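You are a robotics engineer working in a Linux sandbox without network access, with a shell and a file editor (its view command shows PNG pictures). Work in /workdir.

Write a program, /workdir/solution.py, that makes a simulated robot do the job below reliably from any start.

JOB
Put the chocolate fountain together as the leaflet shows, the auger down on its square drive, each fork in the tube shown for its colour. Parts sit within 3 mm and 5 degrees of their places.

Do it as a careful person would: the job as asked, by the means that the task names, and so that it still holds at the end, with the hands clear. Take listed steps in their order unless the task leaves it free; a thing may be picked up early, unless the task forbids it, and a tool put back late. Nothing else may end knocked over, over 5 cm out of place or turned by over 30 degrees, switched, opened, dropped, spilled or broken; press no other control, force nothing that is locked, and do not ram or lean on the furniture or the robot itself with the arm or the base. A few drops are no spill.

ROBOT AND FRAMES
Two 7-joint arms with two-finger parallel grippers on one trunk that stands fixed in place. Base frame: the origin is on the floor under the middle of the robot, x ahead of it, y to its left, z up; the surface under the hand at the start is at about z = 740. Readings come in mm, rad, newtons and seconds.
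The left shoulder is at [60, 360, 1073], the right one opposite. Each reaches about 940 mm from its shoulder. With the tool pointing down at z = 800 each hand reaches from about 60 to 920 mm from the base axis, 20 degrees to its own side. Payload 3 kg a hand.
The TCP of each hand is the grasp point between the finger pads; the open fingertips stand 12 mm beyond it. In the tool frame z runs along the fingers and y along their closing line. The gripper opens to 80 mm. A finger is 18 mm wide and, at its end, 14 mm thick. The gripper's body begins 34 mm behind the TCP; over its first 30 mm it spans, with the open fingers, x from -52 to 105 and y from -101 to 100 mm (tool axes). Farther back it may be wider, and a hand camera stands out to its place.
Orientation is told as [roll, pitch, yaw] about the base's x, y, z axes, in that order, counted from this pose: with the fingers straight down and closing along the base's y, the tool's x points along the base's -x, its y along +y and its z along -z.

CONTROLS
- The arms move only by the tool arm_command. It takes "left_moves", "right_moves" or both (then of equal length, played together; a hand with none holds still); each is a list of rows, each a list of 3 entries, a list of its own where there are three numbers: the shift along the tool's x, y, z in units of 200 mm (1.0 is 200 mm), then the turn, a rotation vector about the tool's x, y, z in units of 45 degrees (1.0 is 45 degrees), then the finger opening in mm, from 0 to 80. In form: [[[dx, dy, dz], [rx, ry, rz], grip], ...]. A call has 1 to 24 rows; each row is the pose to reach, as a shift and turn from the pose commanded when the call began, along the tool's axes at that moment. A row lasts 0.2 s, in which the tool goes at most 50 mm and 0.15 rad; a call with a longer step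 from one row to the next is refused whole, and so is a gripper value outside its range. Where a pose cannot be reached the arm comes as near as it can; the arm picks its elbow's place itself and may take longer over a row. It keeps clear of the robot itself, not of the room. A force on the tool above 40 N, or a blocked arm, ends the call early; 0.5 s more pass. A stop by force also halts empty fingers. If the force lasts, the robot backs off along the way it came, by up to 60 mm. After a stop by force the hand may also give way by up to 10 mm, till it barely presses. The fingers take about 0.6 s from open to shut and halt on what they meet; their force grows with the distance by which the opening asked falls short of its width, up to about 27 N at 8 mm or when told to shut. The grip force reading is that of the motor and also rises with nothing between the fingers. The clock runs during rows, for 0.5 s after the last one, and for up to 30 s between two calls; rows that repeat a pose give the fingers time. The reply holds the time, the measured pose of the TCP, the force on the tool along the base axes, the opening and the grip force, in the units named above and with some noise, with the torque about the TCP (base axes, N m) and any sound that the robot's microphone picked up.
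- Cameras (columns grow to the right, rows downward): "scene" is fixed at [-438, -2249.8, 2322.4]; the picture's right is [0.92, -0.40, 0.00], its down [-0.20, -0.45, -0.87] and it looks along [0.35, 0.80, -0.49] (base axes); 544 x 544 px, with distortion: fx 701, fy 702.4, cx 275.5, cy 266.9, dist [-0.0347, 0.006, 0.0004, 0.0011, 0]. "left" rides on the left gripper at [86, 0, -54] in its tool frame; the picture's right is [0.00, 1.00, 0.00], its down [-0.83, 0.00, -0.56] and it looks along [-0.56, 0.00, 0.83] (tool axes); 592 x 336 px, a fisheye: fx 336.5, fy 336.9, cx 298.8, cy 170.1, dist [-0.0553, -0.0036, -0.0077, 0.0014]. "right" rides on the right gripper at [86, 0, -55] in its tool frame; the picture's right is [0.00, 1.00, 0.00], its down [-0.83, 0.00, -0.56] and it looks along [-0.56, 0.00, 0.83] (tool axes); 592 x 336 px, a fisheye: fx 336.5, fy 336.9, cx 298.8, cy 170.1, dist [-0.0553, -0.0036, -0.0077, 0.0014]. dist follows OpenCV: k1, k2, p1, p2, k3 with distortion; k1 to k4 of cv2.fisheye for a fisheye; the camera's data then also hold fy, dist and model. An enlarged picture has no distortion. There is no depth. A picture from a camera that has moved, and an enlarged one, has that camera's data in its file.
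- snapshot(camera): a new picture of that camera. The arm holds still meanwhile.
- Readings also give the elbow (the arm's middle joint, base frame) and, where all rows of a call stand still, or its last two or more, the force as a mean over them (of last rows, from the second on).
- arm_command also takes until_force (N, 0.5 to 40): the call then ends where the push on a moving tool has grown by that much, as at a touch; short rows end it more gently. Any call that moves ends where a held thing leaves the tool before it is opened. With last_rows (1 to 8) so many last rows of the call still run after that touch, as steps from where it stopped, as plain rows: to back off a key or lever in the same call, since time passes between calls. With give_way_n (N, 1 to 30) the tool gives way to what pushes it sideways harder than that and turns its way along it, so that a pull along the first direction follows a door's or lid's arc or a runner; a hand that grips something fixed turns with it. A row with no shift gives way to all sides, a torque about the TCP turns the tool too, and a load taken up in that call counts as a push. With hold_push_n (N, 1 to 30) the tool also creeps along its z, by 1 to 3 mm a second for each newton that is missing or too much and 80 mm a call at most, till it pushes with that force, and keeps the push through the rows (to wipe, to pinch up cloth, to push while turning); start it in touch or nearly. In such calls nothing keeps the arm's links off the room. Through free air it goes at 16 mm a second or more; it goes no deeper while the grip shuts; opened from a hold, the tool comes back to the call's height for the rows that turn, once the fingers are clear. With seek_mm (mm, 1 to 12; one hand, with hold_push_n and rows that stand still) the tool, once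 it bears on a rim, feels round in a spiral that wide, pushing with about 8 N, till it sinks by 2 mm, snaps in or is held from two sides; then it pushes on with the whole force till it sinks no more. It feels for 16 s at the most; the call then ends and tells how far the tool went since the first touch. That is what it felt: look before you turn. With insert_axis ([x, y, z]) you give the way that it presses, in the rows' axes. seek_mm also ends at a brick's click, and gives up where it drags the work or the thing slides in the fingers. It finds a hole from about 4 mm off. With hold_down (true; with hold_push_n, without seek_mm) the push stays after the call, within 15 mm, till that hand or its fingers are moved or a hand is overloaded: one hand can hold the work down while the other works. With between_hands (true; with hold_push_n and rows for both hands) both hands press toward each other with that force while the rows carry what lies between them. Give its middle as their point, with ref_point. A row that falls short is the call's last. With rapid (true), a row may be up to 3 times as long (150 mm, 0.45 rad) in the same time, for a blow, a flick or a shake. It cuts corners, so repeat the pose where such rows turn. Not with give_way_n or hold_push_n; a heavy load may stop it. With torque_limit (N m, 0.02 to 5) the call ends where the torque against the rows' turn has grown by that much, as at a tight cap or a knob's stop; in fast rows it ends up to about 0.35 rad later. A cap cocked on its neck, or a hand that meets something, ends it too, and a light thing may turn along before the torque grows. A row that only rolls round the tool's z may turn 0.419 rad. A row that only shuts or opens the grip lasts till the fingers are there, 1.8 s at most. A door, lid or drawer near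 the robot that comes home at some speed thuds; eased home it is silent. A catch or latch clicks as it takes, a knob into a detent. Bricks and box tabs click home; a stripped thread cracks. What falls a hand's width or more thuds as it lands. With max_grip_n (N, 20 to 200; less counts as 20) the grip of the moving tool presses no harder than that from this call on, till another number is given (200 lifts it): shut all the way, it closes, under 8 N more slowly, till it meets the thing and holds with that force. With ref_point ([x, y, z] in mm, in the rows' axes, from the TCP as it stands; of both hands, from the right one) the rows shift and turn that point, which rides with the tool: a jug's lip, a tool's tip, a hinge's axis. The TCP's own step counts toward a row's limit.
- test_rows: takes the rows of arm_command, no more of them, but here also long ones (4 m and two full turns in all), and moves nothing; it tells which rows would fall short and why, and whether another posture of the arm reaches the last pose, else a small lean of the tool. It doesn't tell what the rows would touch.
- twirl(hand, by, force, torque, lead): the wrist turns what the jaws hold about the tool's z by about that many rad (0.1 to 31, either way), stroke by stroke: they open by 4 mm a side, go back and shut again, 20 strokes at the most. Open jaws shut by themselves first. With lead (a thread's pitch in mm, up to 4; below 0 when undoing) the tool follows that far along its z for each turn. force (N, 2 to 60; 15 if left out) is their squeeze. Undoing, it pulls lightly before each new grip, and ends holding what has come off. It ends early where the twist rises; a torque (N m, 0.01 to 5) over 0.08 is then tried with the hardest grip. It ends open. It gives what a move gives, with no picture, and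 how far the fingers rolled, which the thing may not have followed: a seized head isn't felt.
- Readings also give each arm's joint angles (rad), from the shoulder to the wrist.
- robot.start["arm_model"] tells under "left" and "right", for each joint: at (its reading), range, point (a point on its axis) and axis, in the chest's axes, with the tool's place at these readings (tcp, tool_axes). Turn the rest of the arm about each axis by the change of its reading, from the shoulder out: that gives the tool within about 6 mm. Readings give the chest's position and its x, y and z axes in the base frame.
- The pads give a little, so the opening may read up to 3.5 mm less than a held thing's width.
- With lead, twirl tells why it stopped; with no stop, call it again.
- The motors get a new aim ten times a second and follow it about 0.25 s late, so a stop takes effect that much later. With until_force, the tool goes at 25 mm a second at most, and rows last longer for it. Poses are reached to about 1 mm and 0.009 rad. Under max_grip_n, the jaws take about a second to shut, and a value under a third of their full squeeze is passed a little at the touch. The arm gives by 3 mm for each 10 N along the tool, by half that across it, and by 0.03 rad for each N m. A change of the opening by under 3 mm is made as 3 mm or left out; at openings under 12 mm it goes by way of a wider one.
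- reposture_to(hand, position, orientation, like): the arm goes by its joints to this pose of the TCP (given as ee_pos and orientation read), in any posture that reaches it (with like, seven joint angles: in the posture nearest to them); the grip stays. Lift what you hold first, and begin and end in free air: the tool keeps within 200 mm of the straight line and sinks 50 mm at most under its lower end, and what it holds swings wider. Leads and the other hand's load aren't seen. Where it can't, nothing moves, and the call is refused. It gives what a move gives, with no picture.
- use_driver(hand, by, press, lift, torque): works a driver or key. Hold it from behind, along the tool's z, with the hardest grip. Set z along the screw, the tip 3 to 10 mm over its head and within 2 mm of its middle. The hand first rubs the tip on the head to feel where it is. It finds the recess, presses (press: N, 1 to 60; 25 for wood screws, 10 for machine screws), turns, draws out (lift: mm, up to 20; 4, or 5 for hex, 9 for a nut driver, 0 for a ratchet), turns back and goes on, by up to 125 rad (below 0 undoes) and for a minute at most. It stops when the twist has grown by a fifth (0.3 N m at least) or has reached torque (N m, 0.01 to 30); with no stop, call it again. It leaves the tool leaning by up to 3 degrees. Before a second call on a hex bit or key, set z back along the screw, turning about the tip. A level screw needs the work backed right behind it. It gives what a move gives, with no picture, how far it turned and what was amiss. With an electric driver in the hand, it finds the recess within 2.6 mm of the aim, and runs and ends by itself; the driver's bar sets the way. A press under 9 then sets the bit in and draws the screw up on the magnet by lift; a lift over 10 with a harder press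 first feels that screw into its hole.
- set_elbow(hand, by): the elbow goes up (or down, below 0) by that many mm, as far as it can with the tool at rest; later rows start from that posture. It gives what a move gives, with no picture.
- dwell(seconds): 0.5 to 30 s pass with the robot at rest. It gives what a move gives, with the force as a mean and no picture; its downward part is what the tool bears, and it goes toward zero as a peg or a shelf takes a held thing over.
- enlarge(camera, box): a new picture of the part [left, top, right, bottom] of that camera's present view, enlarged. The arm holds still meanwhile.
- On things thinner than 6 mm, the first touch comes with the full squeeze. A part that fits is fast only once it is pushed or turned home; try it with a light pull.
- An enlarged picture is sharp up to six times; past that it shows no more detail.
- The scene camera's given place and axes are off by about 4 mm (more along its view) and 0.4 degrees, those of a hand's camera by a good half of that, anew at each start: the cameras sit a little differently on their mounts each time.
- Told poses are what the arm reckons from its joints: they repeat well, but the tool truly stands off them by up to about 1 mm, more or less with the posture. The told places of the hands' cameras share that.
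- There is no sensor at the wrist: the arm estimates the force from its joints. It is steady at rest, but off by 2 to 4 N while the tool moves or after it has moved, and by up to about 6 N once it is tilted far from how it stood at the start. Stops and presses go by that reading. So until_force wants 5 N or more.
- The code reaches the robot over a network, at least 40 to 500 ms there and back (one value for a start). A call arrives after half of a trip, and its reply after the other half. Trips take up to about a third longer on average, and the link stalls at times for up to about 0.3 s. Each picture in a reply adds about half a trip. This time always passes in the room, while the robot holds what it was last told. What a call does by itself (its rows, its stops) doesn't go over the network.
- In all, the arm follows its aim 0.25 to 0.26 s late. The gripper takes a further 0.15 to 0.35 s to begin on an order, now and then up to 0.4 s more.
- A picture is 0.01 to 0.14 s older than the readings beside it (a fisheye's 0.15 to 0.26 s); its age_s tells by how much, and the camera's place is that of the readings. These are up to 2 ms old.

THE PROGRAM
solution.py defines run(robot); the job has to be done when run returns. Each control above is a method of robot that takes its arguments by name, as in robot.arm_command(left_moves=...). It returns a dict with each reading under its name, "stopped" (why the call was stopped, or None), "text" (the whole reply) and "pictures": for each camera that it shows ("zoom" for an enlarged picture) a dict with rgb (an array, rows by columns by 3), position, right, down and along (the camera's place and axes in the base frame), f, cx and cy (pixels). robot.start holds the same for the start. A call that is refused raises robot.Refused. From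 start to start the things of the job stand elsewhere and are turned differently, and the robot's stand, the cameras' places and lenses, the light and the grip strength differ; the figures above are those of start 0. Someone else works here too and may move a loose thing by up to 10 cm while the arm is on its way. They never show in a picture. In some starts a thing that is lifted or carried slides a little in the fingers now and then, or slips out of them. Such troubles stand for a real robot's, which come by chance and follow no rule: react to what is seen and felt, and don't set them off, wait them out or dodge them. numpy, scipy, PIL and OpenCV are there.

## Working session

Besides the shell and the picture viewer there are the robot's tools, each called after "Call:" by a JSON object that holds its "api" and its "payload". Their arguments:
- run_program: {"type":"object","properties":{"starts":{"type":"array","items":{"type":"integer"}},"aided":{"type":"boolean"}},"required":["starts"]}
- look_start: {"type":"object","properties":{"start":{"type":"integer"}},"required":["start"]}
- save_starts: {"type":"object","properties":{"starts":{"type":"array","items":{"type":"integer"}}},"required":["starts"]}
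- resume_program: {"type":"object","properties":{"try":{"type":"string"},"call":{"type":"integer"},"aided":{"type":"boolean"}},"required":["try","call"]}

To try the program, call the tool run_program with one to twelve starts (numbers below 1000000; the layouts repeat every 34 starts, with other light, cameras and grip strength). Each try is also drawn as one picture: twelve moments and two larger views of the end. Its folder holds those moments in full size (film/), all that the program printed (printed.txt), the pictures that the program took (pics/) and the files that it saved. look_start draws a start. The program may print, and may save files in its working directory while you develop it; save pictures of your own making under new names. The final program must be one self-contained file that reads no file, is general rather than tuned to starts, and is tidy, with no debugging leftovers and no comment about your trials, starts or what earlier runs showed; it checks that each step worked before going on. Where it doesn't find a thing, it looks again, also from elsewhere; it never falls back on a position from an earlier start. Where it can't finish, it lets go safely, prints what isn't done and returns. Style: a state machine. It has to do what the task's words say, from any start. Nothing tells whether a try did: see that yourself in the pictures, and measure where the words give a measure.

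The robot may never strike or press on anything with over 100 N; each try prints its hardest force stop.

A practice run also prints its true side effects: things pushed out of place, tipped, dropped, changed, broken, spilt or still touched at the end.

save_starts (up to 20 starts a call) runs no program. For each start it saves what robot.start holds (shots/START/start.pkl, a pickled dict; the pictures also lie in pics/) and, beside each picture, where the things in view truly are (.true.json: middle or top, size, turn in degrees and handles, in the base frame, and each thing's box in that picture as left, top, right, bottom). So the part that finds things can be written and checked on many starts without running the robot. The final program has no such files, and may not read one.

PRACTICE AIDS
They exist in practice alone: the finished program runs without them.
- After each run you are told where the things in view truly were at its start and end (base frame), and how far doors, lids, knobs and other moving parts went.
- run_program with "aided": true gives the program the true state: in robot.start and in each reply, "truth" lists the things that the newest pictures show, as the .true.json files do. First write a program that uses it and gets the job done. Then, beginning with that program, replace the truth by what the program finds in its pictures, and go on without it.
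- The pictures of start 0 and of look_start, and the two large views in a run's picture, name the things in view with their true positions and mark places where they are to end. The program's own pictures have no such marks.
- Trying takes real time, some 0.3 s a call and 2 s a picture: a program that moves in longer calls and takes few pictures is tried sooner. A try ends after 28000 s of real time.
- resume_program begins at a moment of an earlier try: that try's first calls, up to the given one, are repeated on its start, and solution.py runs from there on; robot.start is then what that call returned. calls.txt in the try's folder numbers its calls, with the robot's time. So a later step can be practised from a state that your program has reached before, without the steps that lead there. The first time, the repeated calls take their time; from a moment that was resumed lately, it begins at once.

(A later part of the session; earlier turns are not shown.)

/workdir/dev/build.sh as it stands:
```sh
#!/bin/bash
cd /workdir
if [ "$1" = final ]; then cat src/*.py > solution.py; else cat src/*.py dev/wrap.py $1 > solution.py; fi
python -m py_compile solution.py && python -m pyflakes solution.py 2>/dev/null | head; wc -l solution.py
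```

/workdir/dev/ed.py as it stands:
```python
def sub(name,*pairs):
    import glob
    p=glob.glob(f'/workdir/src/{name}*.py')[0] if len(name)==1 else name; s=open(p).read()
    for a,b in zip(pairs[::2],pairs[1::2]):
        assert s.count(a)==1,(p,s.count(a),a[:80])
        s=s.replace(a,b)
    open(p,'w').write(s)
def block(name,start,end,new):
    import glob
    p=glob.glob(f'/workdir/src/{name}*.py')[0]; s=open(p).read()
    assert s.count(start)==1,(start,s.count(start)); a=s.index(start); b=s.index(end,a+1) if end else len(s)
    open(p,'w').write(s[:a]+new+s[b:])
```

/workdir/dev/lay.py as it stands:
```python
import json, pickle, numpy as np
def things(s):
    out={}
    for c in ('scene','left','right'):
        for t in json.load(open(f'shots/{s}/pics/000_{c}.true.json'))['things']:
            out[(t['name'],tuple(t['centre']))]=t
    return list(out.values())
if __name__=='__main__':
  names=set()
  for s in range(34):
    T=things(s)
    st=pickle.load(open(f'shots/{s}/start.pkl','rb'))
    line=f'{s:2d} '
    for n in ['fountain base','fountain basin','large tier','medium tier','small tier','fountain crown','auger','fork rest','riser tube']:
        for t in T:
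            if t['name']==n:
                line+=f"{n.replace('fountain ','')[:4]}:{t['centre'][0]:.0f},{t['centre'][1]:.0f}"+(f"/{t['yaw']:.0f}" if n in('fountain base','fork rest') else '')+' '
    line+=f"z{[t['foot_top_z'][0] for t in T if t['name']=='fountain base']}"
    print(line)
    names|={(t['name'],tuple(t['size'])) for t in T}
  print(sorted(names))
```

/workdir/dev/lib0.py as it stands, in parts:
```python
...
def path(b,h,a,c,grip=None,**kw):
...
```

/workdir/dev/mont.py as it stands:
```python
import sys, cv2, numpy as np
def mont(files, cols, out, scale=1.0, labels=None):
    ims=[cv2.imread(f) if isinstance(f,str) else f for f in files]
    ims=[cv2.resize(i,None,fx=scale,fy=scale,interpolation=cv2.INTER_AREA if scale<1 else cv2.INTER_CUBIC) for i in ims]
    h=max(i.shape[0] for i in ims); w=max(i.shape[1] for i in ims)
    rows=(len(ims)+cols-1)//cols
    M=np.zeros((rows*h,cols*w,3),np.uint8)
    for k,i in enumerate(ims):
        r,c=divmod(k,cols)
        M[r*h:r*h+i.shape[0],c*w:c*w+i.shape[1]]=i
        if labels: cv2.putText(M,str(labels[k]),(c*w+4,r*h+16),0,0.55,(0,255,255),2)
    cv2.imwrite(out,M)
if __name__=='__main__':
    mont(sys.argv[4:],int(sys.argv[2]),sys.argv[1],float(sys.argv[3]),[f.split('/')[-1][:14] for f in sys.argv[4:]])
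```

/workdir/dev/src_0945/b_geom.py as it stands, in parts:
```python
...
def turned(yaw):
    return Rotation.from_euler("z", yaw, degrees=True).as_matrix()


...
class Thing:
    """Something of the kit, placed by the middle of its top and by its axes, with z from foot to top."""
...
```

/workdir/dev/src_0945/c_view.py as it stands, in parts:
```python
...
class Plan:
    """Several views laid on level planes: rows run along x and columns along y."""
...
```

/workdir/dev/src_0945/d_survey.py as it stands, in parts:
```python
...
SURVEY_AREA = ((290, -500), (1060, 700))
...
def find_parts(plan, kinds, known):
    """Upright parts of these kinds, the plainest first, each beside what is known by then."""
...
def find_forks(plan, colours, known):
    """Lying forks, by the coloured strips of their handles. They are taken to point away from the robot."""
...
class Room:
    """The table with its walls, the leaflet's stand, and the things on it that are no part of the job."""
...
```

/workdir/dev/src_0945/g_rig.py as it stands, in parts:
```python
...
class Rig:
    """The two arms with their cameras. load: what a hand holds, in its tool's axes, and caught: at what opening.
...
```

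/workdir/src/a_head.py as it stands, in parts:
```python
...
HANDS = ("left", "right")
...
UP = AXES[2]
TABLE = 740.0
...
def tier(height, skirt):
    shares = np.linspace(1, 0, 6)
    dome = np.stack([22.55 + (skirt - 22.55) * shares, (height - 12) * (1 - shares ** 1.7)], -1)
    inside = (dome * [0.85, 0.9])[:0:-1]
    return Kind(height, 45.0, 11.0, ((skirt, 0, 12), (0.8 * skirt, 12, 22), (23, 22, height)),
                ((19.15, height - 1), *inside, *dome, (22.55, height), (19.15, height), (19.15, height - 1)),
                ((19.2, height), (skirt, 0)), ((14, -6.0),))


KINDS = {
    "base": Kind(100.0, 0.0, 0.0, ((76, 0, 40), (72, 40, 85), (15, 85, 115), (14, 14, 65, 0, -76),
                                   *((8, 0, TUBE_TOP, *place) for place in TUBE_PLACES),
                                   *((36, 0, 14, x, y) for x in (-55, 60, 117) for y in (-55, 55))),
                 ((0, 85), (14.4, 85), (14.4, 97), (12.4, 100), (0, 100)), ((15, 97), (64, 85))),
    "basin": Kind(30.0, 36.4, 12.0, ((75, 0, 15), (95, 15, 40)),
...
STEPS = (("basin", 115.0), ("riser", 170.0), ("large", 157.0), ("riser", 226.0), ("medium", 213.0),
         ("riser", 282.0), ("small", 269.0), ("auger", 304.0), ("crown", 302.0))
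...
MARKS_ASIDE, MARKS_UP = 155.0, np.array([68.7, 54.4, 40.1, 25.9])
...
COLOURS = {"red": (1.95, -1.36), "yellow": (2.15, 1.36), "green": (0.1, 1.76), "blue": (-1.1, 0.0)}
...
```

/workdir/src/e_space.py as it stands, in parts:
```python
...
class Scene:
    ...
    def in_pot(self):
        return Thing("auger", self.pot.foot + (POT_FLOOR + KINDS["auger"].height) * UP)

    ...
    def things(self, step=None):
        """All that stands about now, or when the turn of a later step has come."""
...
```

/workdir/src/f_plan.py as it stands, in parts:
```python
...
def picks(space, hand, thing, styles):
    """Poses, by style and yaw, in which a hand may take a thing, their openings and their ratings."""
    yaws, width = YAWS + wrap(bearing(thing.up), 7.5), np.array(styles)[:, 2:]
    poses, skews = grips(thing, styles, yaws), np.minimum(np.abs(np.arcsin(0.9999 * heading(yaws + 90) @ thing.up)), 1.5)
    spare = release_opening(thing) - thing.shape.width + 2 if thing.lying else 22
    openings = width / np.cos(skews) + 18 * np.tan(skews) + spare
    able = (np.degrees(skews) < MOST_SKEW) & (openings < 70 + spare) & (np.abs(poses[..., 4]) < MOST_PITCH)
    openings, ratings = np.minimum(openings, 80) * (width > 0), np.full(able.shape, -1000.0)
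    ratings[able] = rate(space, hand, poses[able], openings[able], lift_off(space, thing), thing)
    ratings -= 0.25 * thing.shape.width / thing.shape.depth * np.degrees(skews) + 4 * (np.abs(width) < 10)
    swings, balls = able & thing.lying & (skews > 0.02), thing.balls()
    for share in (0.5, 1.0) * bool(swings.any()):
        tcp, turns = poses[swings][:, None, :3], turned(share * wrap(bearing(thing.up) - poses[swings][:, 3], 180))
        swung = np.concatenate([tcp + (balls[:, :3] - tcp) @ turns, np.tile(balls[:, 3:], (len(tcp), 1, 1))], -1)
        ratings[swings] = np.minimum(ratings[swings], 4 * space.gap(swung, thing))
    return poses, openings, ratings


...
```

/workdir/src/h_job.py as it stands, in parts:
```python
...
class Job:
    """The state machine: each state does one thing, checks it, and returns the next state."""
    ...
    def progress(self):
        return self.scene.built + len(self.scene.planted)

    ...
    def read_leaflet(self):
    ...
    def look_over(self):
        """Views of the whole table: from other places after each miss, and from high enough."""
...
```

```bash
cd /workdir && ls runs/030_start33 | head; grep -n "not caught" -B6 runs/030_start33/log.txt | cut -c1-220 | head -50; head -c 600 runs/030_start33/calls.txt
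```

```text
calls.txt
film
film.png
locs.pkl
log.txt
pics
printed.txt
recs.pkl
solution.py
66-[293 t516] search
67-    locate#299 medium tier lead[384.5 205.  757. ] -> 0.77 [380.  197.3 757.2] tilt 180 ERR[ 0.  -0.7  0.2] tilt180 cpu 5
68-[306 t546] sight_tower
69-   fit#314 riser 0.64 d[ 0.2 -0.9  0.1] up[0. 0.] ERR[ 0.2 -1.2 -0.4] tilt0
70-[314 t566] take seat medium tier right 10 pick[380.  197.3 754.2  67.    0. ] drop[486.9  28.6 954.  -37.5   0. ]
71-   fit#325 medium tier 0.74 d[ 0.6 -0.7 -0.4] up[-0.1  0. ] ERR[ 0.6 -1.4 -0.2] tilt180
72:take: the fingers have not caught the medium tier
--
76-[364 t650] search
77-    locate#372 medium tier lead[384.5 205.  757. ] -> 0.77 [380.8 197.9 756.8] tilt 180 ERR[-0.2 -0.1 -0.2] tilt180 cpu 5
78-[379 t688] sight_tower
79-   fit#387 riser 0.65 d[ 0.  -0.6  0. ] up[0. 0.] ERR[ 0.  -1.2 -0.5] tilt0
80-[387 t708] take seat medium tier right 9 pick[380.8 197.9 753.8  -3.5   0.2] drop[487.   28.4 954.  -37.5   0. ]
81-   fit#398 medium tier 0.74 d[-0.  -0.8  0. ] up[-0.2  0.1] ERR[-0.2 -0.9 -0.2] tilt180
82:take: the fingers have not caught the medium tier
--
87-[438 t793] search
88-    locate#446 medium tier lead[384.5 203.5 757. ] -> 0.78 [381.1 196.5 757.6] tilt 180 cpu 5
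89-[453 t831] sight_tower
90-   fit#461 riser 0.65 d[ 0.4 -0.7  0.1] up[0. 0.]
91-[461 t852] take seat medium tier right 9 pick[381.1 196.5 754.6 -28.    0. ] drop[486.9  28.5 954.  -37.5   0. ]
92-   fit#473 medium tier 0.75 d[-0.5 -0.2 -0.9] up[-0.1 -0. ]
93:take: the fingers have not caught the medium tier
--
98-[513 t938] search
99-    locate#521 medium tier lead[386. 202. 757.] -> 0.77 [381.6 194.3 757. ] tilt 180 ERR[-0.4 -0.7 -0. ] tilt180 cpu 6
100-[528 t977] sight_tower
101-   fit#536 riser 0.65 d[ 0.4 -0.8  0.1] up[0. 0.] ERR[ 0.4 -1.4 -0.4] tilt0
102-[536 t998] take seat medium tier right 9 pick[381.6 194.3 754.  158.3  -0.3] drop[487.   28.4 954.  -37.5   0. ]
103-   fit#547 medium tier 0.77 d[ 1.   0.3 -0.1] up[ 0.2 -0.1] ERR[ 0.4 -0.3 -0.1] tilt180
104:take: the fingers have not caught the medium tier
--
108-[587 t1089] search
109-    locate#595 medium tier lead[386.  200.5 757. ] -> 0.77 [381.3 194.4 757.1] tilt 180 ERR[ 0.3 -0.6  0.1] tilt180 cpu 5
110-[602 t1129] sight_tower
111-   fit#610 riser 0.64 d[ 0.1 -0.5  0.1] up[0. 0.] ERR[ 0.2 -1.2 -0.4] tilt0
112-[610 t1150] take seat medium tier right 9 pick[381.3 194.4 754.1  89.2  -0.1] drop[487.1  28.3 954.  -37.5   0. ]
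113-   fit#619 medium tier 0.76 d[ 0.7 -0.7 -0.3] up[-0.  0.] ERR[ 0.9 -1.2 -0.3] tilt180
114:take: the fingers have not caught the medium tier
--
118-[658 t1232] search
119-    locate#666 medium tier lead[383. 202. 757.] -> 0.76 [379.4 195.1 756.8] tilt 180 ERR[ 0.4 -0.9 -0.2] tilt180 cpu 6
120-[673 t1272] sight_tower
121-   fit#681 riser 0.64 d[ 0.2 -0.5  0.1] up[0. 0.] ERR[ 0.2 -1.1 -0.4] tilt0
122-[681 t1292] take seat medium tier right 9 pick[379.4 195.1 753.8 179.8  -0.3] drop[487.   28.4 954.  -37.5   0. ]
123-   fit#696 medium tier 0.78 d[0.9 0.2 0.1] up[ 0.2 -0. ] ERR[ 1.2 -0.7 -0.2] tilt180
124:take: the fingers have not caught the medium tier
--
128-[735 t1387] search
129-    locate#743 medium tier lead[383. 202. 757.] -> 0.77 [379.5 195.4 757.1] tilt 180 ERR[ 0.5 -0.6  0.1] tilt180 cpu 5
1 2.5 s arm_command
2 4.5 s arm_command
3 5.8 s dwell
4 6.0 s snapshot
5 8.2 s arm_command
6 9.4 s dwell
7 9.7 s snapshot
8 12.4 s arm_command
9 13.8 s reposture_to
10 15.0 s dwell
11 15.2 s snapshot
12 17.6 s arm_command
13 19.7 s arm_command
14 21.1 s reposture_to
15 23.5 s arm_command
16 24.7 s dwell
17 25.0 s snapshot
18 27.2 s arm_command
19 28.5 s dwell
20 28.7 s snapshot
21 31.2 s arm_command
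22 32.5 s dwell
23 32.7 s snapshot
24 45.2 s dwell
25 45.5 s enlarge
26 46.9 s dwell
27 47.2 s enlarge
28 50.1 s arm_command
29 52.2 s arm_command
30 53.5 s dwell
31 53.8 s enlarge
32 56.9 s arm_co
```

```bash
cd /workdir && sed -n 318,334p runs/030_start33/calls.txt; ls runs/030_start33/pics | grep -E "^0?32[0-9]"; cat dev/x3.py | head -30; cat dev/ov.py
```

```text
318 576.3 s reposture_to
319 578.5 s arm_command
320 579.9 s reposture_to
321 582.1 s arm_command
322 583.2 s reposture_to
323 585.6 s arm_command
324 586.9 s dwell
325 587.1 s enlarge
326 588.5 s arm_command
327 589.7 s arm_command
328 590.6 s arm_command
329 591.5 s arm_command
330 594.7 s arm_command
331 600.4 s arm_command
332 601.8 s arm_command
333 603.5 s arm_command
334 604.9 s arm_command
320_right.json
320_right.png
_MOST=2
from common import *
exec(src('abc'))
R=recs(sys.argv[1],globals()); ims=[]; ns=list(map(int,sys.argv[4:]))
for n in ns:
    Q=[r for r in R if r['n']==n]
    if not Q: ims.append(np.ascontiguousarray(cv2.imread(pic_file(R[0]['run'],n))[::-1,::-1])); continue
    v=view_of(Q[0],globals()); im=None
    for r in Q: im=draw(v,Thing(*r['found']),im=im)
    ims.append(np.ascontiguousarray(im[::-1,::-1]))
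mont(ims,int(sys.argv[2]),'v/a.png',float(sys.argv[3]),ns)
```

```bash
cd /workdir && cat > solution.py <<'E'
import numpy as np
def run(robot):
    def show(t,r): print(t,r['time'],r['right_ee_pos'],r['right_opening'],r['right_gripper_force'],r['right_contact_force'],r['stopped'])
    show('start',robot.start)
    for g in (13,20,30,30,45,80,30):
        show(g,robot.arm_command(right_moves=[[[0,0,0],[0,0,0],g]]))
    show('lift',robot.arm_command(right_moves=[[[0,0,-0.05*i],[0,0,0],30] for i in range(1,9)]))
    show('dwell',robot.dwell(seconds=1))
    r=robot.snapshot(camera='right'); print([ (t['name'],t['centre'],t['tilt']) for t in r.get('truth',[]) if 'medium' in t['name']])
E
```

```text
(no output)
```

Call:
{"api": "resume_program", "payload": {"try": "030_start33", "call": 331, "aided": true}}

```text
start 33: the program ran to its end; ended at 636 s after 10 calls; force stops 0; side effects: fountain tier medium is still touched; picture: runs/031_start33/film.png
truly, at the start (base frame, mm): fountain base middle [510.0, 52.0, 797.0], turned 46.0 degrees; fountain basin middle [589.0, 314.0, 760.0], turned -96.0 degrees; riser tube middle [754.0, -73.0, 774.0], turned 170.0 degrees; large tier middle [536.0, 520.0, 758.0], turned -113.0 degrees; riser tube middle [879.0, -175.0, 774.0], turned 146.0 degrees; medium tier middle [854.0, 522.0, 757.0], turned -34.0 degrees; riser tube middle [777.0, -227.0, 774.0], turned -67.0 degrees; small tier middle [723.0, 143.0, 756.0], turned -89.0 degrees; fountain crown middle [726.0, 29.0, 756.0], turned -111.0 degrees; auger middle [753.0, 338.0, 850.0], turned -123.0 degrees; dipping fork middle [588.0, -229.0, 760.0], turned -108.0 degrees; dipping fork middle [611.0, -160.0, 760.0], turned -108.0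 degrees; dipping fork middle [577.0, -263.0, 760.0], turned -108.0 degrees; dipping fork middle [600.0, -195.0, 760.0], turned -108.0 degrees; fork rest middle [583.0, -208.0, 749.0], turned -108.0 degrees; narrow pot middle [753.0, 338.0, 777.0], turned -123.0 degrees
truly, at the end (base frame, mm): fountain base middle [510.0, 52.0, 797.0], turned 46.0 degrees; fountain basin middle [487.0, 29.0, 845.0], turned -125.0 degrees; riser tube middle [487.0, 29.0, 876.0], turned -168.0 degrees; large tier middle [487.0, 28.0, 879.0], turned 164.0 degrees; riser tube middle [879.0, -175.0, 774.0], turned 146.0 degrees; medium tier middle [380.0, 198.0, 837.0], turned -100.0 degrees; riser tube middle [487.0, 29.0, 932.0], turned -31.0 degrees; small tier middle [723.0, 143.0, 756.0], turned -89.0 degrees; fountain crown middle [726.0, 29.0, 756.0], turned -111.0 degrees; auger middle [753.0, 338.0, 850.0], turned -123.0 degrees; dipping fork middle [588.0, -229.0, 760.0], turned -108.0 degrees; dipping fork middle [611.0, -160.0, 760.0], turned -108.0 degrees; dipping fork middle [577.0, -263.0, 760.0], turned -108.0 degrees; dipping fork middle [600.0, -195.0, 760.0], turned -108.0 degrees; narrow pot middle [753.0, 338.0, 777.0], turned -123.0 degrees
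start 600.4 [380.3, 196.1, 753.2] 10.3 0.0 [-1.3, 0.8, 0.0] None
13 601.9 [380.4, 196.2, 753.2] 8.7 0.0 [-1.2, 1.0, -0.1] None
20 607.7 [380.4, 196.2, 753.2] 10.3 0.0 [-1.4, 0.7, -0.3] None
30 613.4 [380.4, 196.2, 753.2] 10.4 0.1 [-1.3, 0.9, -0.3] None
30 614.4 [380.4, 196.2, 753.2] 10.4 0.0 [-1.4, 0.9, -0.3] None
45 620.1 [380.4, 196.2, 753.1] 10.6 0.0 [-1.3, 0.8, -0.2] None
80 625.9 [380.4, 196.3, 753.1] 10.6 0.0 [-1.4, 0.7, -0.2] None
30 631.7 [380.4, 196.3, 753.1] 10.6 0.0 [-1.3, 0.9, -0.3] None
lift 634.0 [380.2, 196.4, 833.3] 10.6 0.1 [-1.0, -1.7, -0.4] None
dwell 635.8 [380.2, 196.4, 833.1] 10.6 0.0 [-1.1, -1.7, -0.4] None
[('medium tier', [380.0, 198.0, 837.0], 180)]
```

```bash
cd /workdir && python - <<'E'
import sys; sys.path.insert(0,'dev')
from ed import *
sub('a','((14, -6.0),)','((14, -10.3),)')
sub('f','4 * (np.abs(width) < 10)','4 * (width < 10)')
E
cat > dev/x7.py <<'E'

# resume harness: _BUILT, _LOST={kind:(x,y,z)}, _MOUNT, _BASE=(x,y,yaw), _PLANTED
def _survey(self):
    rig,scene=self.rig,self.scene
    rig.mount={h:np.array(m) for h,m in _MOUNT.items()}
    rig.yaw.update(globals().get('_YAW',{}))
    scene.base=Thing('base',[_BASE[0],_BASE[1],840],turned(_BASE[2])); scene.built=_BUILT
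    self.first_views=self.look_over(); plan=Plan(self.first_views,*SURVEY_AREA,1.5)
    kinds=[k for k,_ in STEPS[_BUILT:] if k!='auger']
    for k,p in _LOST.items():
        if k in kinds: kinds.remove(k)
        t=Thing(k,np.array(p,float)+KINDS[k].height/2*UP); scene.last_seen[t.name]=t
    parts=find_parts(plan,['pot',*kinds],scene.things()+list(scene.last_seen.values())); forks=find_forks(plan,COLOURS,[scene.base,*parts])
    scene.pot=next(p for p in parts if p.kind=='pot'); scene.loose=[p for p in parts if p.kind!='pot']+forks+([scene.in_pot()] if 'auger' not in _LOST and _BUILT<8 else [])
    scene.rest=np.mean([t.middle[:2] for t in forks],0)
    self.read_leaflet(); scene.room=Room(self.first_views,scene.things()+list(scene.last_seen.values()),np.r_[scene.room.leaflet-[0,MARKS_ASIDE],TABLE]); self.calibrated=True
    print(' '.join(f'{t.colour or t.kind}{t.top[:2].round().astype(int)}' for t in scene.loose), scene.room.edge, scene.room.left)
    return self.choose
Job.survey=_survey
_prog=Job.choose
def _ch(self):
    if self.progress()>=globals().get('_UNTIL',99): return self.finish
    return _prog(self)
_ch.__name__='choose'; Job.choose=_ch
E
grep -n mounts runs/030_start33/log.txt; sed -n 50,68p runs/030_start33/log.txt | cut -c1-200; sed -n 255,294p runs/030_start33/calls.txt | tr '\n' ';'
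```

```text
16:   mounts {'left': [0.1, 0.17, 1.72, 0.1, 0.18, -0.02], 'right': [-0.39, -0.74, -2.39, 0.21, -0.08, 0.01]} [486.9  28.5 840. ] 45.63491053489411 left 632.0 edge 250.0 far 1038.7999999999943
   down#218 high -0.9 foot-off [-0.1  0.1] yaw 45 F[-0.7, 0.2, -1.5]
[218 t383] check_seated
   fit#222 riser 0.63 d[-0.3  0.3 -0.3] up[0. 0.] ERR[ 0.5 -1.  -0.8] tilt0
[222 t387] sight_tower
   fit#230 riser 0.71 d[-0.1  0.5  0.1] up[0. 0.] ERR[ 0.7 -0.7 -0.4] tilt0
[230 t402] take seat medium tier left 15 pick[ 852.5  520.   777.6 -150.    24. ] drop[486.7  27.8 956.6 -37.5  24. ]
   fit#237 medium tier 0.63 d[ 1.7  1.1 -0.1] up[0. 0.] 2nd 0.56 ERR[ 0.2 -0.9 -0.1] tilt0
[243 t426] seat
   SOUND 249 ['heard: thud']
   EMULATED SLIP medium tier [ 482.8   39.3 1020.4] tilt 0
seat: the medium tier has slipped out of the fingers
[251 t442] recover
[254 t446] resurvey
    leads [[487, 29, 936], [384, 205, 757], [567, 114, 757], [537, 95, 757], [552, 29, 860], [454, 85, 860], [454, -28, 860]]
[279 t482] search
    locate#288 medium tier lead[486.9  28.6 936. ] -> 0.33 [487.3  28.2 933.7] tilt 4 ERR[ 107.3 -169.8  176.7] tilt180 cpu 5
[293 t516] search
    locate#299 medium tier lead[384.5 205.  757. ] -> 0.77 [380.  197.3 757.2] tilt 180 ERR[ 0.  -0.7  0.2] tilt180 cpu 5
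[306 t546] sight_tower
255 448.5 s arm_command;256 450.7 s arm_command;257 452.4 s reposture_to;258 453.6 s dwell;259 453.9 s snapshot;260 456.0 s arm_command;261 457.2 s dwell;262 457.5 s snapshot;263 460.4 s arm_command;264 461.9 s reposture_to;265 463.1 s dwell;266 463.4 s snapshot;267 465.7 s arm_command;268 467.9 s arm_command;269 469.3 s reposture_to;270 471.8 s arm_command;271 473.1 s dwell;272 473.3 s snapshot;273 475.5 s arm_command;274 476.8 s dwell;275 477.1 s snapshot;276 479.6 s arm_command;277 480.9 s reposture_to;278 482.2 s dwell;279 482.5 s snapshot;280 495.5 s arm_command;281 497.9 s arm_command;282 499.3 s reposture_to;283 501.5 s arm_command;284 502.7 s reposture_to;285 504.9 s arm_command;286 506.1 s reposture_to;287 507.4 s dwell;288 507.7 s enlarge;289 510.2 s arm_command;290 512.5 s arm_command;291 514.9 s arm_command;292 516.2 s dwell;293 516.4 s enlarge;294 524.6 s arm_command;
```

```bash
cd /workdir && cat >> dev/x7.py <<'E'
_init=Rig.__init__
def _i2(self,robot):
    P={h:robot.snapshot(camera=h)['pictures'][h] for h in HANDS}; robot.start=dict(robot.dwell(seconds=0.5),pictures=P); _init(self,robot)
Rig.__init__=_i2
E
cat > dev/y1.py <<'E'
_BUILT=4; _UNTIL=5; _LOST={'medium':(380,197,757)}; _BASE=(486.9,28.5,45.63); _MOST=4
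_MOUNT={'left': [0.1, 0.17, 1.72, 0.1, 0.18, -0.02], 'right': [-0.39, -0.74, -2.39, 0.21, -0.08, 0.01]}
E
dev/build.sh "dev/y1.py dev/x7.py"
```

```text
2224 solution.py
```

Call:
{"api": "resume_program", "payload": {"try": "030_start33", "call": 279, "aided": true}}

```text
start 33: the program ran to its end; ended at 779 s after 160 calls; force stops 0; side effects: none; picture: runs/032_start33/film.png
truly, at the start (base frame, mm): fountain base middle [510.0, 52.0, 797.0], turned 46.0 degrees; fountain basin middle [589.0, 314.0, 760.0], turned -96.0 degrees; riser tube middle [754.0, -73.0, 774.0], turned 170.0 degrees; large tier middle [536.0, 520.0, 758.0], turned -113.0 degrees; riser tube middle [879.0, -175.0, 774.0], turned 146.0 degrees; medium tier middle [854.0, 522.0, 757.0], turned -34.0 degrees; riser tube middle [777.0, -227.0, 774.0], turned -67.0 degrees; small tier middle [723.0, 143.0, 756.0], turned -89.0 degrees; fountain crown middle [726.0, 29.0, 756.0], turned -111.0 degrees; auger middle [753.0, 338.0, 850.0], turned -123.0 degrees; dipping fork middle [588.0, -229.0, 760.0], turned -108.0 degrees; dipping fork middle [611.0, -160.0, 760.0], turned -108.0 degrees; dipping fork middle [577.0, -263.0, 760.0], turned -108.0 degrees; dipping fork middle [600.0, -195.0, 760.0], turned -108.0 degrees; fork rest middle [583.0, -208.0, 749.0], turned -108.0 degrees; narrow pot middle [753.0, 338.0, 777.0], turned -123.0 degrees
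truly, at the end (base frame, mm): fountain base middle [510.0, 52.0, 797.0], turned 46.0 degrees; fountain basin middle [487.0, 29.0, 845.0], turned -125.0 degrees; riser tube middle [487.0, 29.0, 876.0], turned -168.0 degrees; large tier middle [487.0, 28.0, 879.0], turned 164.0 degrees; riser tube middle [879.0, -175.0, 774.0], turned 146.0 degrees; medium tier middle [487.0, 28.0, 936.0], turned 131.0 degrees; riser tube middle [487.0, 28.0, 932.0], turned -31.0 degrees; small tier middle [723.0, 143.0, 756.0], turned -89.0 degrees; fountain crown middle [726.0, 29.0, 756.0], turned -111.0 degrees; auger middle [753.0, 338.0, 850.0], turned -123.0 degrees; dipping fork middle [588.0, -229.0, 760.0], turned -108.0 degrees; dipping fork middle [611.0, -160.0, 760.0], turned -108.0 degrees; dipping fork middle [577.0, -263.0, 760.0], turned -108.0 degrees; dipping fork middle [600.0, -195.0, 760.0], turned -108.0 degrees; door slab middle [531.0, -445.0, 774.0], turned -90.0 degrees; side wall middle [573.0, -445.0, 776.0], turned -90.0 degrees
END progress 5 troubles {} calls 160 cpu 38 t 778.5
```

```bash
cd /workdir; cut -c1-220 runs/032_start33/log.txt
```

```text
[29 t522] read_leaflet
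forks, from the base's +y to its -y: blue, green, yellow, red
crown[726  28] riser[ 878 -176] small[724 140] red[ 520 -207] yellow[ 543 -139] green[ 509 -242] blue[ 531 -175] auger[754 337] 246.0 552.0
[33 t534] resurvey
    leads [[384, 205, 757], [552, 28, 860], [454, 85, 860], [454, -28, 860]]
[59 t573] search
    locate#67 medium tier lead[384.5 205.  757. ] -> 0.77 [380.1 197.3 757.3] tilt 180 ERR[ 0.1 -0.7  0.3] tilt180 cpu 7
[74 t613] sight_tower
   fit#82 riser 0.64 d[ 0.2 -0.7  0.1] up[0. 0.] ERR[ 0.1 -1.2 -0.4] tilt0
[82 t636] take seat medium tier right 10 pick[380.1 197.3 754.3  67.8   0. ] drop[486.9  28.5 954.  -37.5   0. ]
   fit#92 medium tier 0.75 d[ 0.4 -0.4 -0.6] up[-0.1  0. ] ERR[ 0.5 -1.1 -0.3] tilt180
[97 t669] hand_over
   fit#124 medium tier 0.58 d[-0.2 -0.8  1.5] up60.0 2nd 0.58 ERR[ 0.4 -0.5  0.6] tilt90
[129 t726] seat
   fit#147 medium tier 0.60 d[0.4 0.2 0.4] up[-0.1 -0.3] 2nd 0.60 ERR[ 0.4 -0.3  0.1] tilt0
   down#152 high 0.3 foot-off [ 0.2 -0.6] yaw -38 F[0.8, 0.6, 1.0]
[152 t766] check_seated
   fit#156 medium tier 0.58 d[-0.2 -0.6  0.4] up[0. 0.] ERR[-0.1 -0.9  0.4] tilt0
[156 t771] finish
the fountain is assembled
```

View /workdir/runs/032_start33/film.png

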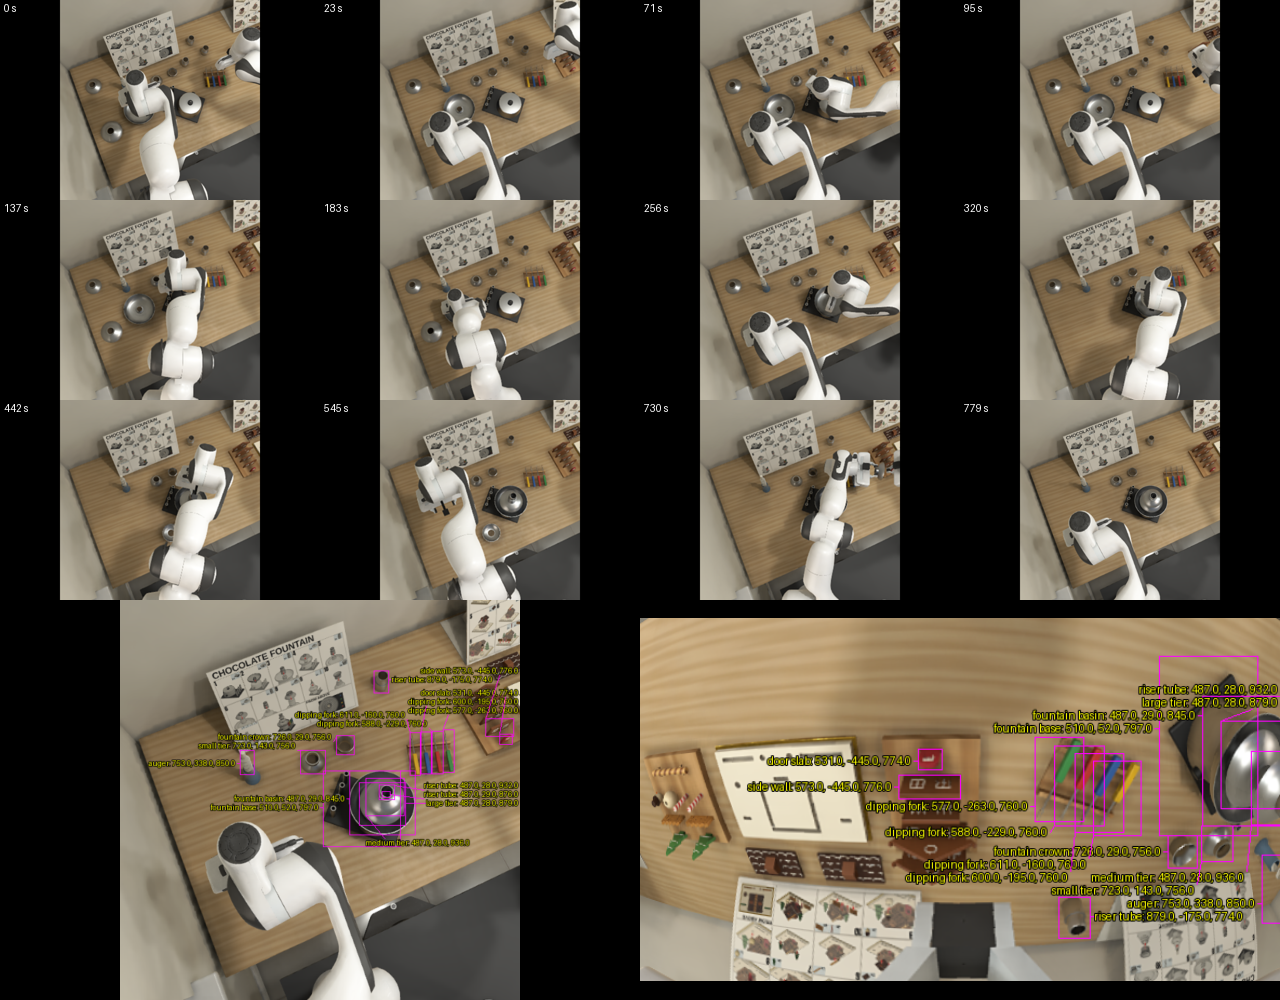

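```bash
cd /workdir && grep -n "EMULATED\|auger" runs/030_start3/log.txt | cut -c1-200 | tail -32; echo; grep -n "EMULATED SLIP auger" -A48 runs/030_start12/log.txt | cut -c1-200
```

```text
2:    (array([587., -20.]), 110) basin[582 286] large[544 511] crown[806 -42] riser[ 808 -122] riser[ 818 -329] riser[ 622 -376] small[770 100] medium[803 420] red[ 605 -232] yellow[ 611 -163] green[ 
21:   EMULATED SLIP crown [ 751.2 -102.6  874.2] tilt 0
88:   EMULATED SLIP small tier [ 590.2  -18.8 1075.8] tilt 0
130:[699 t1222] take seat auger left 19 pick[771.5 211.  950.4 -15.  -20. ] drop[ 589.1  -18.7 1041.4  -37.5  -20. ]
132:   fit#703 auger 0.37 d[15.7  3.  -0.9] up[5.5 0.6] 2nd 0.37 ERR[-1.8  0.3 -0.9] tilt7 dyaw-52.7
135:   EMULATED SLIP auger [ 616.9  112.8 1086.2] tilt 0
136:seat: the auger has slipped out of the fingers
141:    locate#747 auger lead[651.8 151.8 754. ] -> 0.11 [642.7 168.7 844.1] tilt 167 ERR[13.7 -8.3  1.1] tilt0 cpu 23
143:    locate#763 auger lead[554.  69. 754.] -> 0.12 [550.9  62.2 758. ] tilt 86 ERR[ -78.1 -114.8  -85. ] tilt0 cpu 24
145:    locate#776 auger lead[676.4  40.  754. ] -> 0.11 [680.1  44.2 751.4] tilt 91 ERR[  51.1 -132.8  -91.6] tilt0 cpu 24
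147:    locate#789 auger lead[617.1 113.  754. ] -> 0.10 [620.4 115.6 751.6] tilt 90 ERR[ -8.6 -61.4 -91.4] tilt0 cpu 25
149:    locate#813 auger lead[907.5 188.3 754. ] -> 0.09 [903.5 188.3 751.6] tilt 91 ERR[274.5  11.3 -91.4] tilt0 cpu 26
151:    locate#837 auger lead[737.2 233.1 754. ] -> 0.29 [757.3 240.2 848.3] tilt 9 ERR[128.3  63.2   5.3] tilt0 cpu 27
153:    locate#853 auger lead[654.7 -18.4 860. ] -> 0.12 [654.4  37.9 755.5] tilt 90 ERR[  25.4 -139.1  -87.5] tilt0 cpu 32
155:    locate#867 auger lead[557.2  37.9 860. ] -> 0.05 [ 551.6  -57.1 1017.3] tilt 69 ERR[ -77.4 -234.1  174.3] tilt0 cpu 29
157:    locate#880 auger lead[557.2 -74.7 860. ] -> 0.04 [ 587.2  -56.2 1040.6] tilt 118 ERR[ -41.8 -233.2  197.6] tilt0 cpu 30
159:search: the auger is not in sight
164:    locate#918 auger lead[667.3 136.5 754. ] -> 0.07 [670.1 138.1 754.4] tilt 88 ERR[ 41.1 -38.9 -88.6] tilt0 cpu 30
166:    locate#933 auger lead[554.1  70.3 754. ] -> 0.12 [565.5   4.  962.6] tilt 82 ERR[ -63.5 -173.   119.6] tilt0 cpu 29
168:    locate#952 auger lead[907.8 189.1 754. ] -> 0.07 [906.7 186.3 753.7] tilt 91 ERR[277.7   9.3 -89.3] tilt0 cpu 29
170:    locate#964 auger lead[617.1 113.  754. ] -> 0.10 [621.2 111.2 752. ] tilt 92 ERR[ -7.8 -65.8 -91. ] tilt0 cpu 31
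172:    locate#983 auger lead[489.9  73.7 754. ] -> 0.12 [662.9   4.3 873.2] tilt 106 ERR[  33.9 -172.7   30.2] tilt0 cpu 28
175:    locate#997 auger lead[654.7 -18.4 860. ] -> 0.20 [477.3  79.5 843.8] tilt 57 ERR[-151.7  -97.5    0.8] tilt0 cpu 29
177:    locate#1010 auger lead[557.2  37.9 860. ] -> 0.09 [ 574.6  -18.1 1058.7] tilt 67 ERR[ -54.4 -195.1  215.7] tilt0 cpu 30
179:    locate#1021 auger lead[557.2 -74.7 860. ] -> 0.05 [ 575.6  -10.1 1066.3] tilt 61 ERR[ -53.4 -187.1  223.3] tilt0 cpu 21
181:search: the auger is not in sight

99:   EMULATED SLIP auger [ 541.4  295.9 1047.5] tilt 42
100-seat: the auger has slipped out of the fingers
101-[423 t841] recover
102-[425 t844] resurvey
103-    leads [[610, 396, 754], [1024, 417, 754], [515, 301, 754], [531, 167, 754], [628, 86, 860], [530, 142, 860], [530, 30, 860]]
104-[448 t882] search
105-    locate#456 auger lead[609.9 395.6 754. ] -> 0.49 [580.4 365.1 754.5] tilt 91 ERR[-5.6 -3.9  1.5] tilt90 cpu 24
106-[463 t920] take aside auger left 5 pick[644.9 428.6 753.6  44.5  10.9] drop[478.4 335.2 754.4  30.   10. ]
107-   fit#469 auger 0.52 d[0.5 0.5 0.3] up44.7 ERR[-5.  -3.5  1.3] tilt90 dyaw0.0
108-[476 t971] put_aside
109-   fit#481 auger 0.53 d[-0.7  0.7 -0.2] up30.2 2nd 0.53 ERR[-5.8 -2.5  0.1] tilt89 dyaw-1.1
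110-   down#485 high -1.5 foot-off [ 0.1 -0.9] yaw 30 F[0.2, 0.2, 1.8]
111-[487 t990] sight_tower
112-   fit#496 riser 0.69 d[ 0.1 -0.2 -0.1] up[0. 0.] ERR[-0.2 -0.4  0.4] tilt0
113-[496 t1011] take seat auger left 5 pick[486.7 339.9 755.7  30.   48. ] drop[ 562.8   85.8 1041.9  -82.5  -42. ]
114-   fit#505 auger 0.54 d[ 0.4 -0.4 -0.8] up30.2 ERR[-5.7 -3.   1. ] tilt90 dyaw0.5
115-[512 t1042] seat
116-   fit#523 auger 0.47 d[0.1 0.2 1. ] up[0.  0.2] 2nd 0.47 ERR[-0.4  0.1 -5.2] tilt0 dyaw-77.4
117-   down#526 high 5.9 foot-off [ 0.6 -0.2] yaw -82 F[-0.4, 1.2, 2.2]
118-   fit#528 auger 0.51 d[ 0.4 -1.9  5.2] up[ 0.6 -2.9] 2nd 0.39 ERR[-1.2  3.3 -0.3] tilt0 dyaw-77.4
119-[528 t1077] turn_auger
120-   down#534 high 11.0 foot-off [-1.1  8.9] yaw -83 F[-2.3, -0.2, 2.6]
121-   down#540 high 11.1 foot-off [-0.4  9.1] yaw -88 F[0.0, 0.1, 3.5]
122-   down#544 high 3.5 foot-off [-1.7  8.1] yaw -78 F[0.2, -0.8, -2.8]
123-   fit#546 auger 0.35 d[0.4 0.7 1.1] up[-0.6  4.9] 2nd 0.31 ERR[ 1.2 -4.   0.4] tilt3 dyaw-81.6
124-turn_auger: the auger is not where it was
125-[546 t1102] recover
126-[547 t1108] resurvey
127-    leads [[1024, 417, 754], [515, 301, 754], [531, 167, 754], [628, 86, 860], [530, 142, 860], [530, 30, 860]]
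128-[575 t1155] relieve
129-[575 t1155] seat
130-   fit#586 auger 0.43 d[ 0.   1.3 -5.5] up[-0.4  3.1] 2nd 0.42 ERR[-0.3  0.1 -5.4] tilt3 dyaw-77.0
131-   down#589 high 5.8 foot-off [ 0.1 -0.1] yaw -82 F[0.4, 1.0, 3.4]
132-   fit#591 auger 0.52 d[ 0.1 -1.5  5.1] up[ 1.  -4.1] 2nd 0.49 ERR[-2.5  5.9 -0.3] tilt0 dyaw-76.1
133-[591 t1197] turn_auger
134-   down#597 high 8.8 foot-off [-3.1 27. ] yaw -85 F[0.0, 0.9, 3.5]
135-   fit#599 auger 0.18 d[ 1.   0.  -4.8] up[-1.   4.9] 2nd 0.15 ERR[ 1.5  4.9 -6.1] tilt8 dyaw-71.5
136-turn_auger: the auger is not where it was
137-[599 t1208] recover
138-[600 t1213] resurvey
139-    leads [[1024, 417, 754], [515, 301, 754], [531, 167, 754], [628, 86, 860], [530, 142, 860], [530, 30, 860]]
140-[626 t1258] relieve
141-[626 t1258] put_aside
142-   fit#636 auger 0.47 d[-0.5 -4.9 -0.5] up90.2 2nd 0.47 ERR[-1.5 -5.  -0.6] tilt82 dyaw-11.1
143-   down#642 high -0.8 foot-off [ 0.3 -0.1] yaw 90 F[-0.3, 1.2, 2.5]
144-[644 t1297] sight_tower
145-   fit#658 riser 0.68 d[0.2 0.1 0. ] up[0. 0.] ERR[-1.  -0.1  0.5] tilt0
146-[658 t1327] take seat auger left 4 pick[379.4 290.3 755.7  90.   48. ] drop[ 562.8   85.8 1041.9  -82.5  -42. ]
147-   fit#671 auger 0.51 d[ 0.6 -0.3 -0.5] up90.3 ERR[-0.5 -5.4  1.1] tilt90 dyaw0.5
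```

```bash
cd /workdir && cat dev/w7.py dev/common.py dev/t2.py | head -120
```

```text
from common import *
exec(src())
np.set_printoptions(suppress=True,precision=1,linewidth=220)
run=glob.glob('runs/'+sys.argv[1])[0]; ims=[]
for L in pickle.load(open(run+'/locs.pkl','rb')):
    if L['views'][0]['n'] not in map(int,sys.argv[2:]): continue
    V=[view_of(dict(v,run=run),globals()) for v in L['views']]; K=[Thing(*k) for k in L['known']]; lead=Thing(*L['lead'])
    class S:
        things=lambda s:K
        home=lambda s,t:None
    t0=time.time(); f=locate(V,lead,S()); T=[t for v in V for t in v.picture['truth'] if NAMES.get(t['name'])==lead.kind]
    print(L['views'][0]['n'],round(f.score,2),f.thing.middle,round(f.thing.tilt),T[:1],round(time.time()-t0))
    ims+=[np.ascontiguousarray(draw(v,f.thing)[::-1,::-1]) for v in V]
mont(ims,4,'v/a.png',0.62)
import sys,pickle,glob,time,os; sys.path.insert(0,'/workdir/dev')
from mont import mont
import numpy as np,cv2
def src(names=None):
    return ''.join(open(f).read() for f in sorted(glob.glob('/workdir/src/*.py')) if names is None or os.path.basename(f)[0] in names)
NAMES={'fountain base':'base','fountain basin':'basin','riser tube':'riser','large tier':'large','medium tier':'medium','small tier':'small','fountain crown':'crown','auger':'auger','narrow pot':'pot','dipping fork':'fork','fork rest':'rest','leaflet':'leaflet'}
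def truth(T):
    out={}
    for t in T:
        k=NAMES.get(t['name'])
        if k is None: continue
        c=np.array(t['centre'],float)
        if k=='base': c[:2]-=32*np.array([np.cos(np.radians(t['yaw'])),np.sin(np.radians(t['yaw']))])
        out.setdefault(k,[]).append(np.r_[c,t['yaw']])
    return out
def overlay(view,wire,origin,axes,flip=True,im=None,col=(0,0,255)):
    im=np.ascontiguousarray(view.rgb[...,::-1]).copy() if im is None else im
    for p in view.project(origin+wire[0]@axes.T):
        if np.abs(p).max()<5000: cv2.circle(im,(int(p[0]*8),int(p[1]*8)),9,col,-1,cv2.LINE_AA,3)
    return np.ascontiguousarray(im[::-1,::-1]) if flip else im
def load_view(View,f,opening=80):
    r=pickle.load(open(f,'rb')); c=list(r['pictures'].values())[0]
    A=np.array([c[k] for k in('right','down','along')]).T
    M=np.array([[0,1,0],[-0.827,0,-0.5623],[-0.5623,0,0.827]]).T
    R=A@M.T; tcp=np.array(c['position'])-R@[86,0,-54.5]
    return View(c,tcp,R,opening,np.zeros(6))
def recs(run,G):
    run=glob.glob(f'/workdir/runs/{run}*')[0] if not os.path.exists(run) else run
    R=pickle.load(open(run+'/recs.pkl','rb'))
    for r in R: r['run']=run
    return R
def view_of(r,G,mount=None):
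    f=pic_file(r['run'],r['n'])
    p=dict(r['pic'],rgb=cv2.imread(f)[...,::-1].copy())
    return G['View'](p,r['tcp'],r['tool'],r['opening'],p['mount'] if mount is None else mount)
def draw(v,th,col=(0,0,255),im=None):
    im=np.ascontiguousarray(v.rgb[...,::-1]).copy() if im is None else im
    for p in v.project(th.wire(v.place)[0]):
        if np.abs(p).max()<5000: cv2.circle(im,(int(p[0]*8),int(p[1]*8)),8,col,-1,cv2.LINE_AA,3)
    return im
_PM={}
def pic_file(run,n):
    if run not in _PM:
        ns=[int(l.split()[0]) for l in open(run+'/calls.txt') if 'enlarge' in l or 'snapshot' in l]
        fs=sorted((f for f in glob.glob(run+'/pics/*.png') if not os.path.basename(f).startswith('000')),key=lambda f:int(os.path.basename(f).split('_')[0]))
        _PM[run]=dict(zip(ns,fs))
    return _PM[run][n]
from common import *
from lay import things
exec(src('abcdef'))
SH={9:(0,100),14:(0,50),22:(-50,50),26:(0,50),30:(0,50)}
class FakePlan(Plan):
    def __init__(s,low,high,step):
        s.low,s.step=np.array(low,float),step; s.grid=np.stack(np.meshgrid(*(np.arange(a,b,step) for a,b in zip(low,high)),indexing='ij'),-1)
def scene_of(s):
    TT=things(s); T=truth(TT); sh=np.array(SH.get(s,(0,0)))
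    for t in TT:
        if t['name'] in('door slab','side wall','gable wall'): sh=np.array(t['centre'][:2])-[{'d':581,'s':623,'g':707}[t['name'][0]],-495]
    if abs(sh[0])>60: sh[0]=0
    R=Room.__new__(Room); R.plan=FakePlan((190,-580),(1160,800),4.); x,y=np.moveaxis(R.plan.grid,-1,0)
    R.leaflet=np.array([875+sh[0],30+sh[1]]); R.far=R.leaflet[0]+193; R.left=585+sh[1]
    R.strange=spread((abs(x-670-sh[0])<90)&(y<-430+sh[1]),4.); R.inland=spread((x<325)|(y>575+sh[1])|(x>R.far),4.); R.edge=325
    S=Scene(); S.room=R; b=T['base'][0]; S.base=Thing('base',np.r_[b[:2],840],turned(b[3])); S.pot=Thing('pot',np.r_[T['auger'][0][:2],815])
    S.loose=[Thing(k,np.r_[t[:2],740+KINDS[k].height+8*(k=='auger')]) for k in('basin','riser','large','medium','small','crown','auger') for t in T[k]]
    S.order=('blue','green','yellow','red'); S.rest=T['rest'][0][:2] if 'rest' in T else np.array([0,0.])
    for f,c in zip(T.get('fork',[]),np.random.default_rng(s).permutation(list(COLOURS))): S.loose.append(lying_fork(str(c),f[:3]-37*heading(f[3]+90),f[3]+90,20))
    return S
def fmt(e): return f"{(e.thing.colour or e.thing.kind)[:3]}{'*' if e.purpose=='aside' else ''}{e.hand[0].upper()}{e.pick[4]:.0f}:{e.score:.0f}"
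if __name__=='__main__':
  for s in map(int,sys.argv[1:]):
    S=scene_of(s); moved=Counter(); line=f'{s:2d} n{[len(plan_sights(S,h)) for h in HANDS]}'; t0=time.time()
    while S.built<9:
        e=next_part(S,moved)
        if e.purpose=='aside' or e.score<12: line+=' '+fmt(e)
        if e.purpose=='aside': moved[e.thing.name]+=1; S.lose(e.thing); S.loose.append(e.target)
        else: S.lose(e.thing); S.built+=1
    line+=f' ({time.time()-t0:.0f}s) |'; t0=time.time()
    while S.loose:
        e=next_fork(S,moved); line+=' '+fmt(e); k=wrap(e.pick[3]-bearing(e.thing.up),180)
        if abs(k)>1: line+=f'k{k:.0f}'
        if e.purpose=='aside': moved[e.thing.name]+=1; S.lose(e.thing); S.loose.append(e.target)
        else:
            S.lose(e.thing); load=squared(e.thing,e.pick).into(e.pick[:3],tool_axes(e.pick))
            try: g,t=plan_meeting(S,e.hand,load,top_style(load,e.drop[4])); line+=f'@{g[0]:.0f},{g[1]:.0f},{g[2]-740:.0f}'
            except Trouble: line+='!MEET'
            a=wrap(e.drop[3]-bearing(S.base.axes[:,0])-180)
            if e.drop[4] or abs(a)>1: line+=f'/t{e.drop[4]:.0f},{a:.0f}'
            S.planted.append(e.thing.colour)
    print(line,f'({time.time()-t0:.0f}s)',flush=True)
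```

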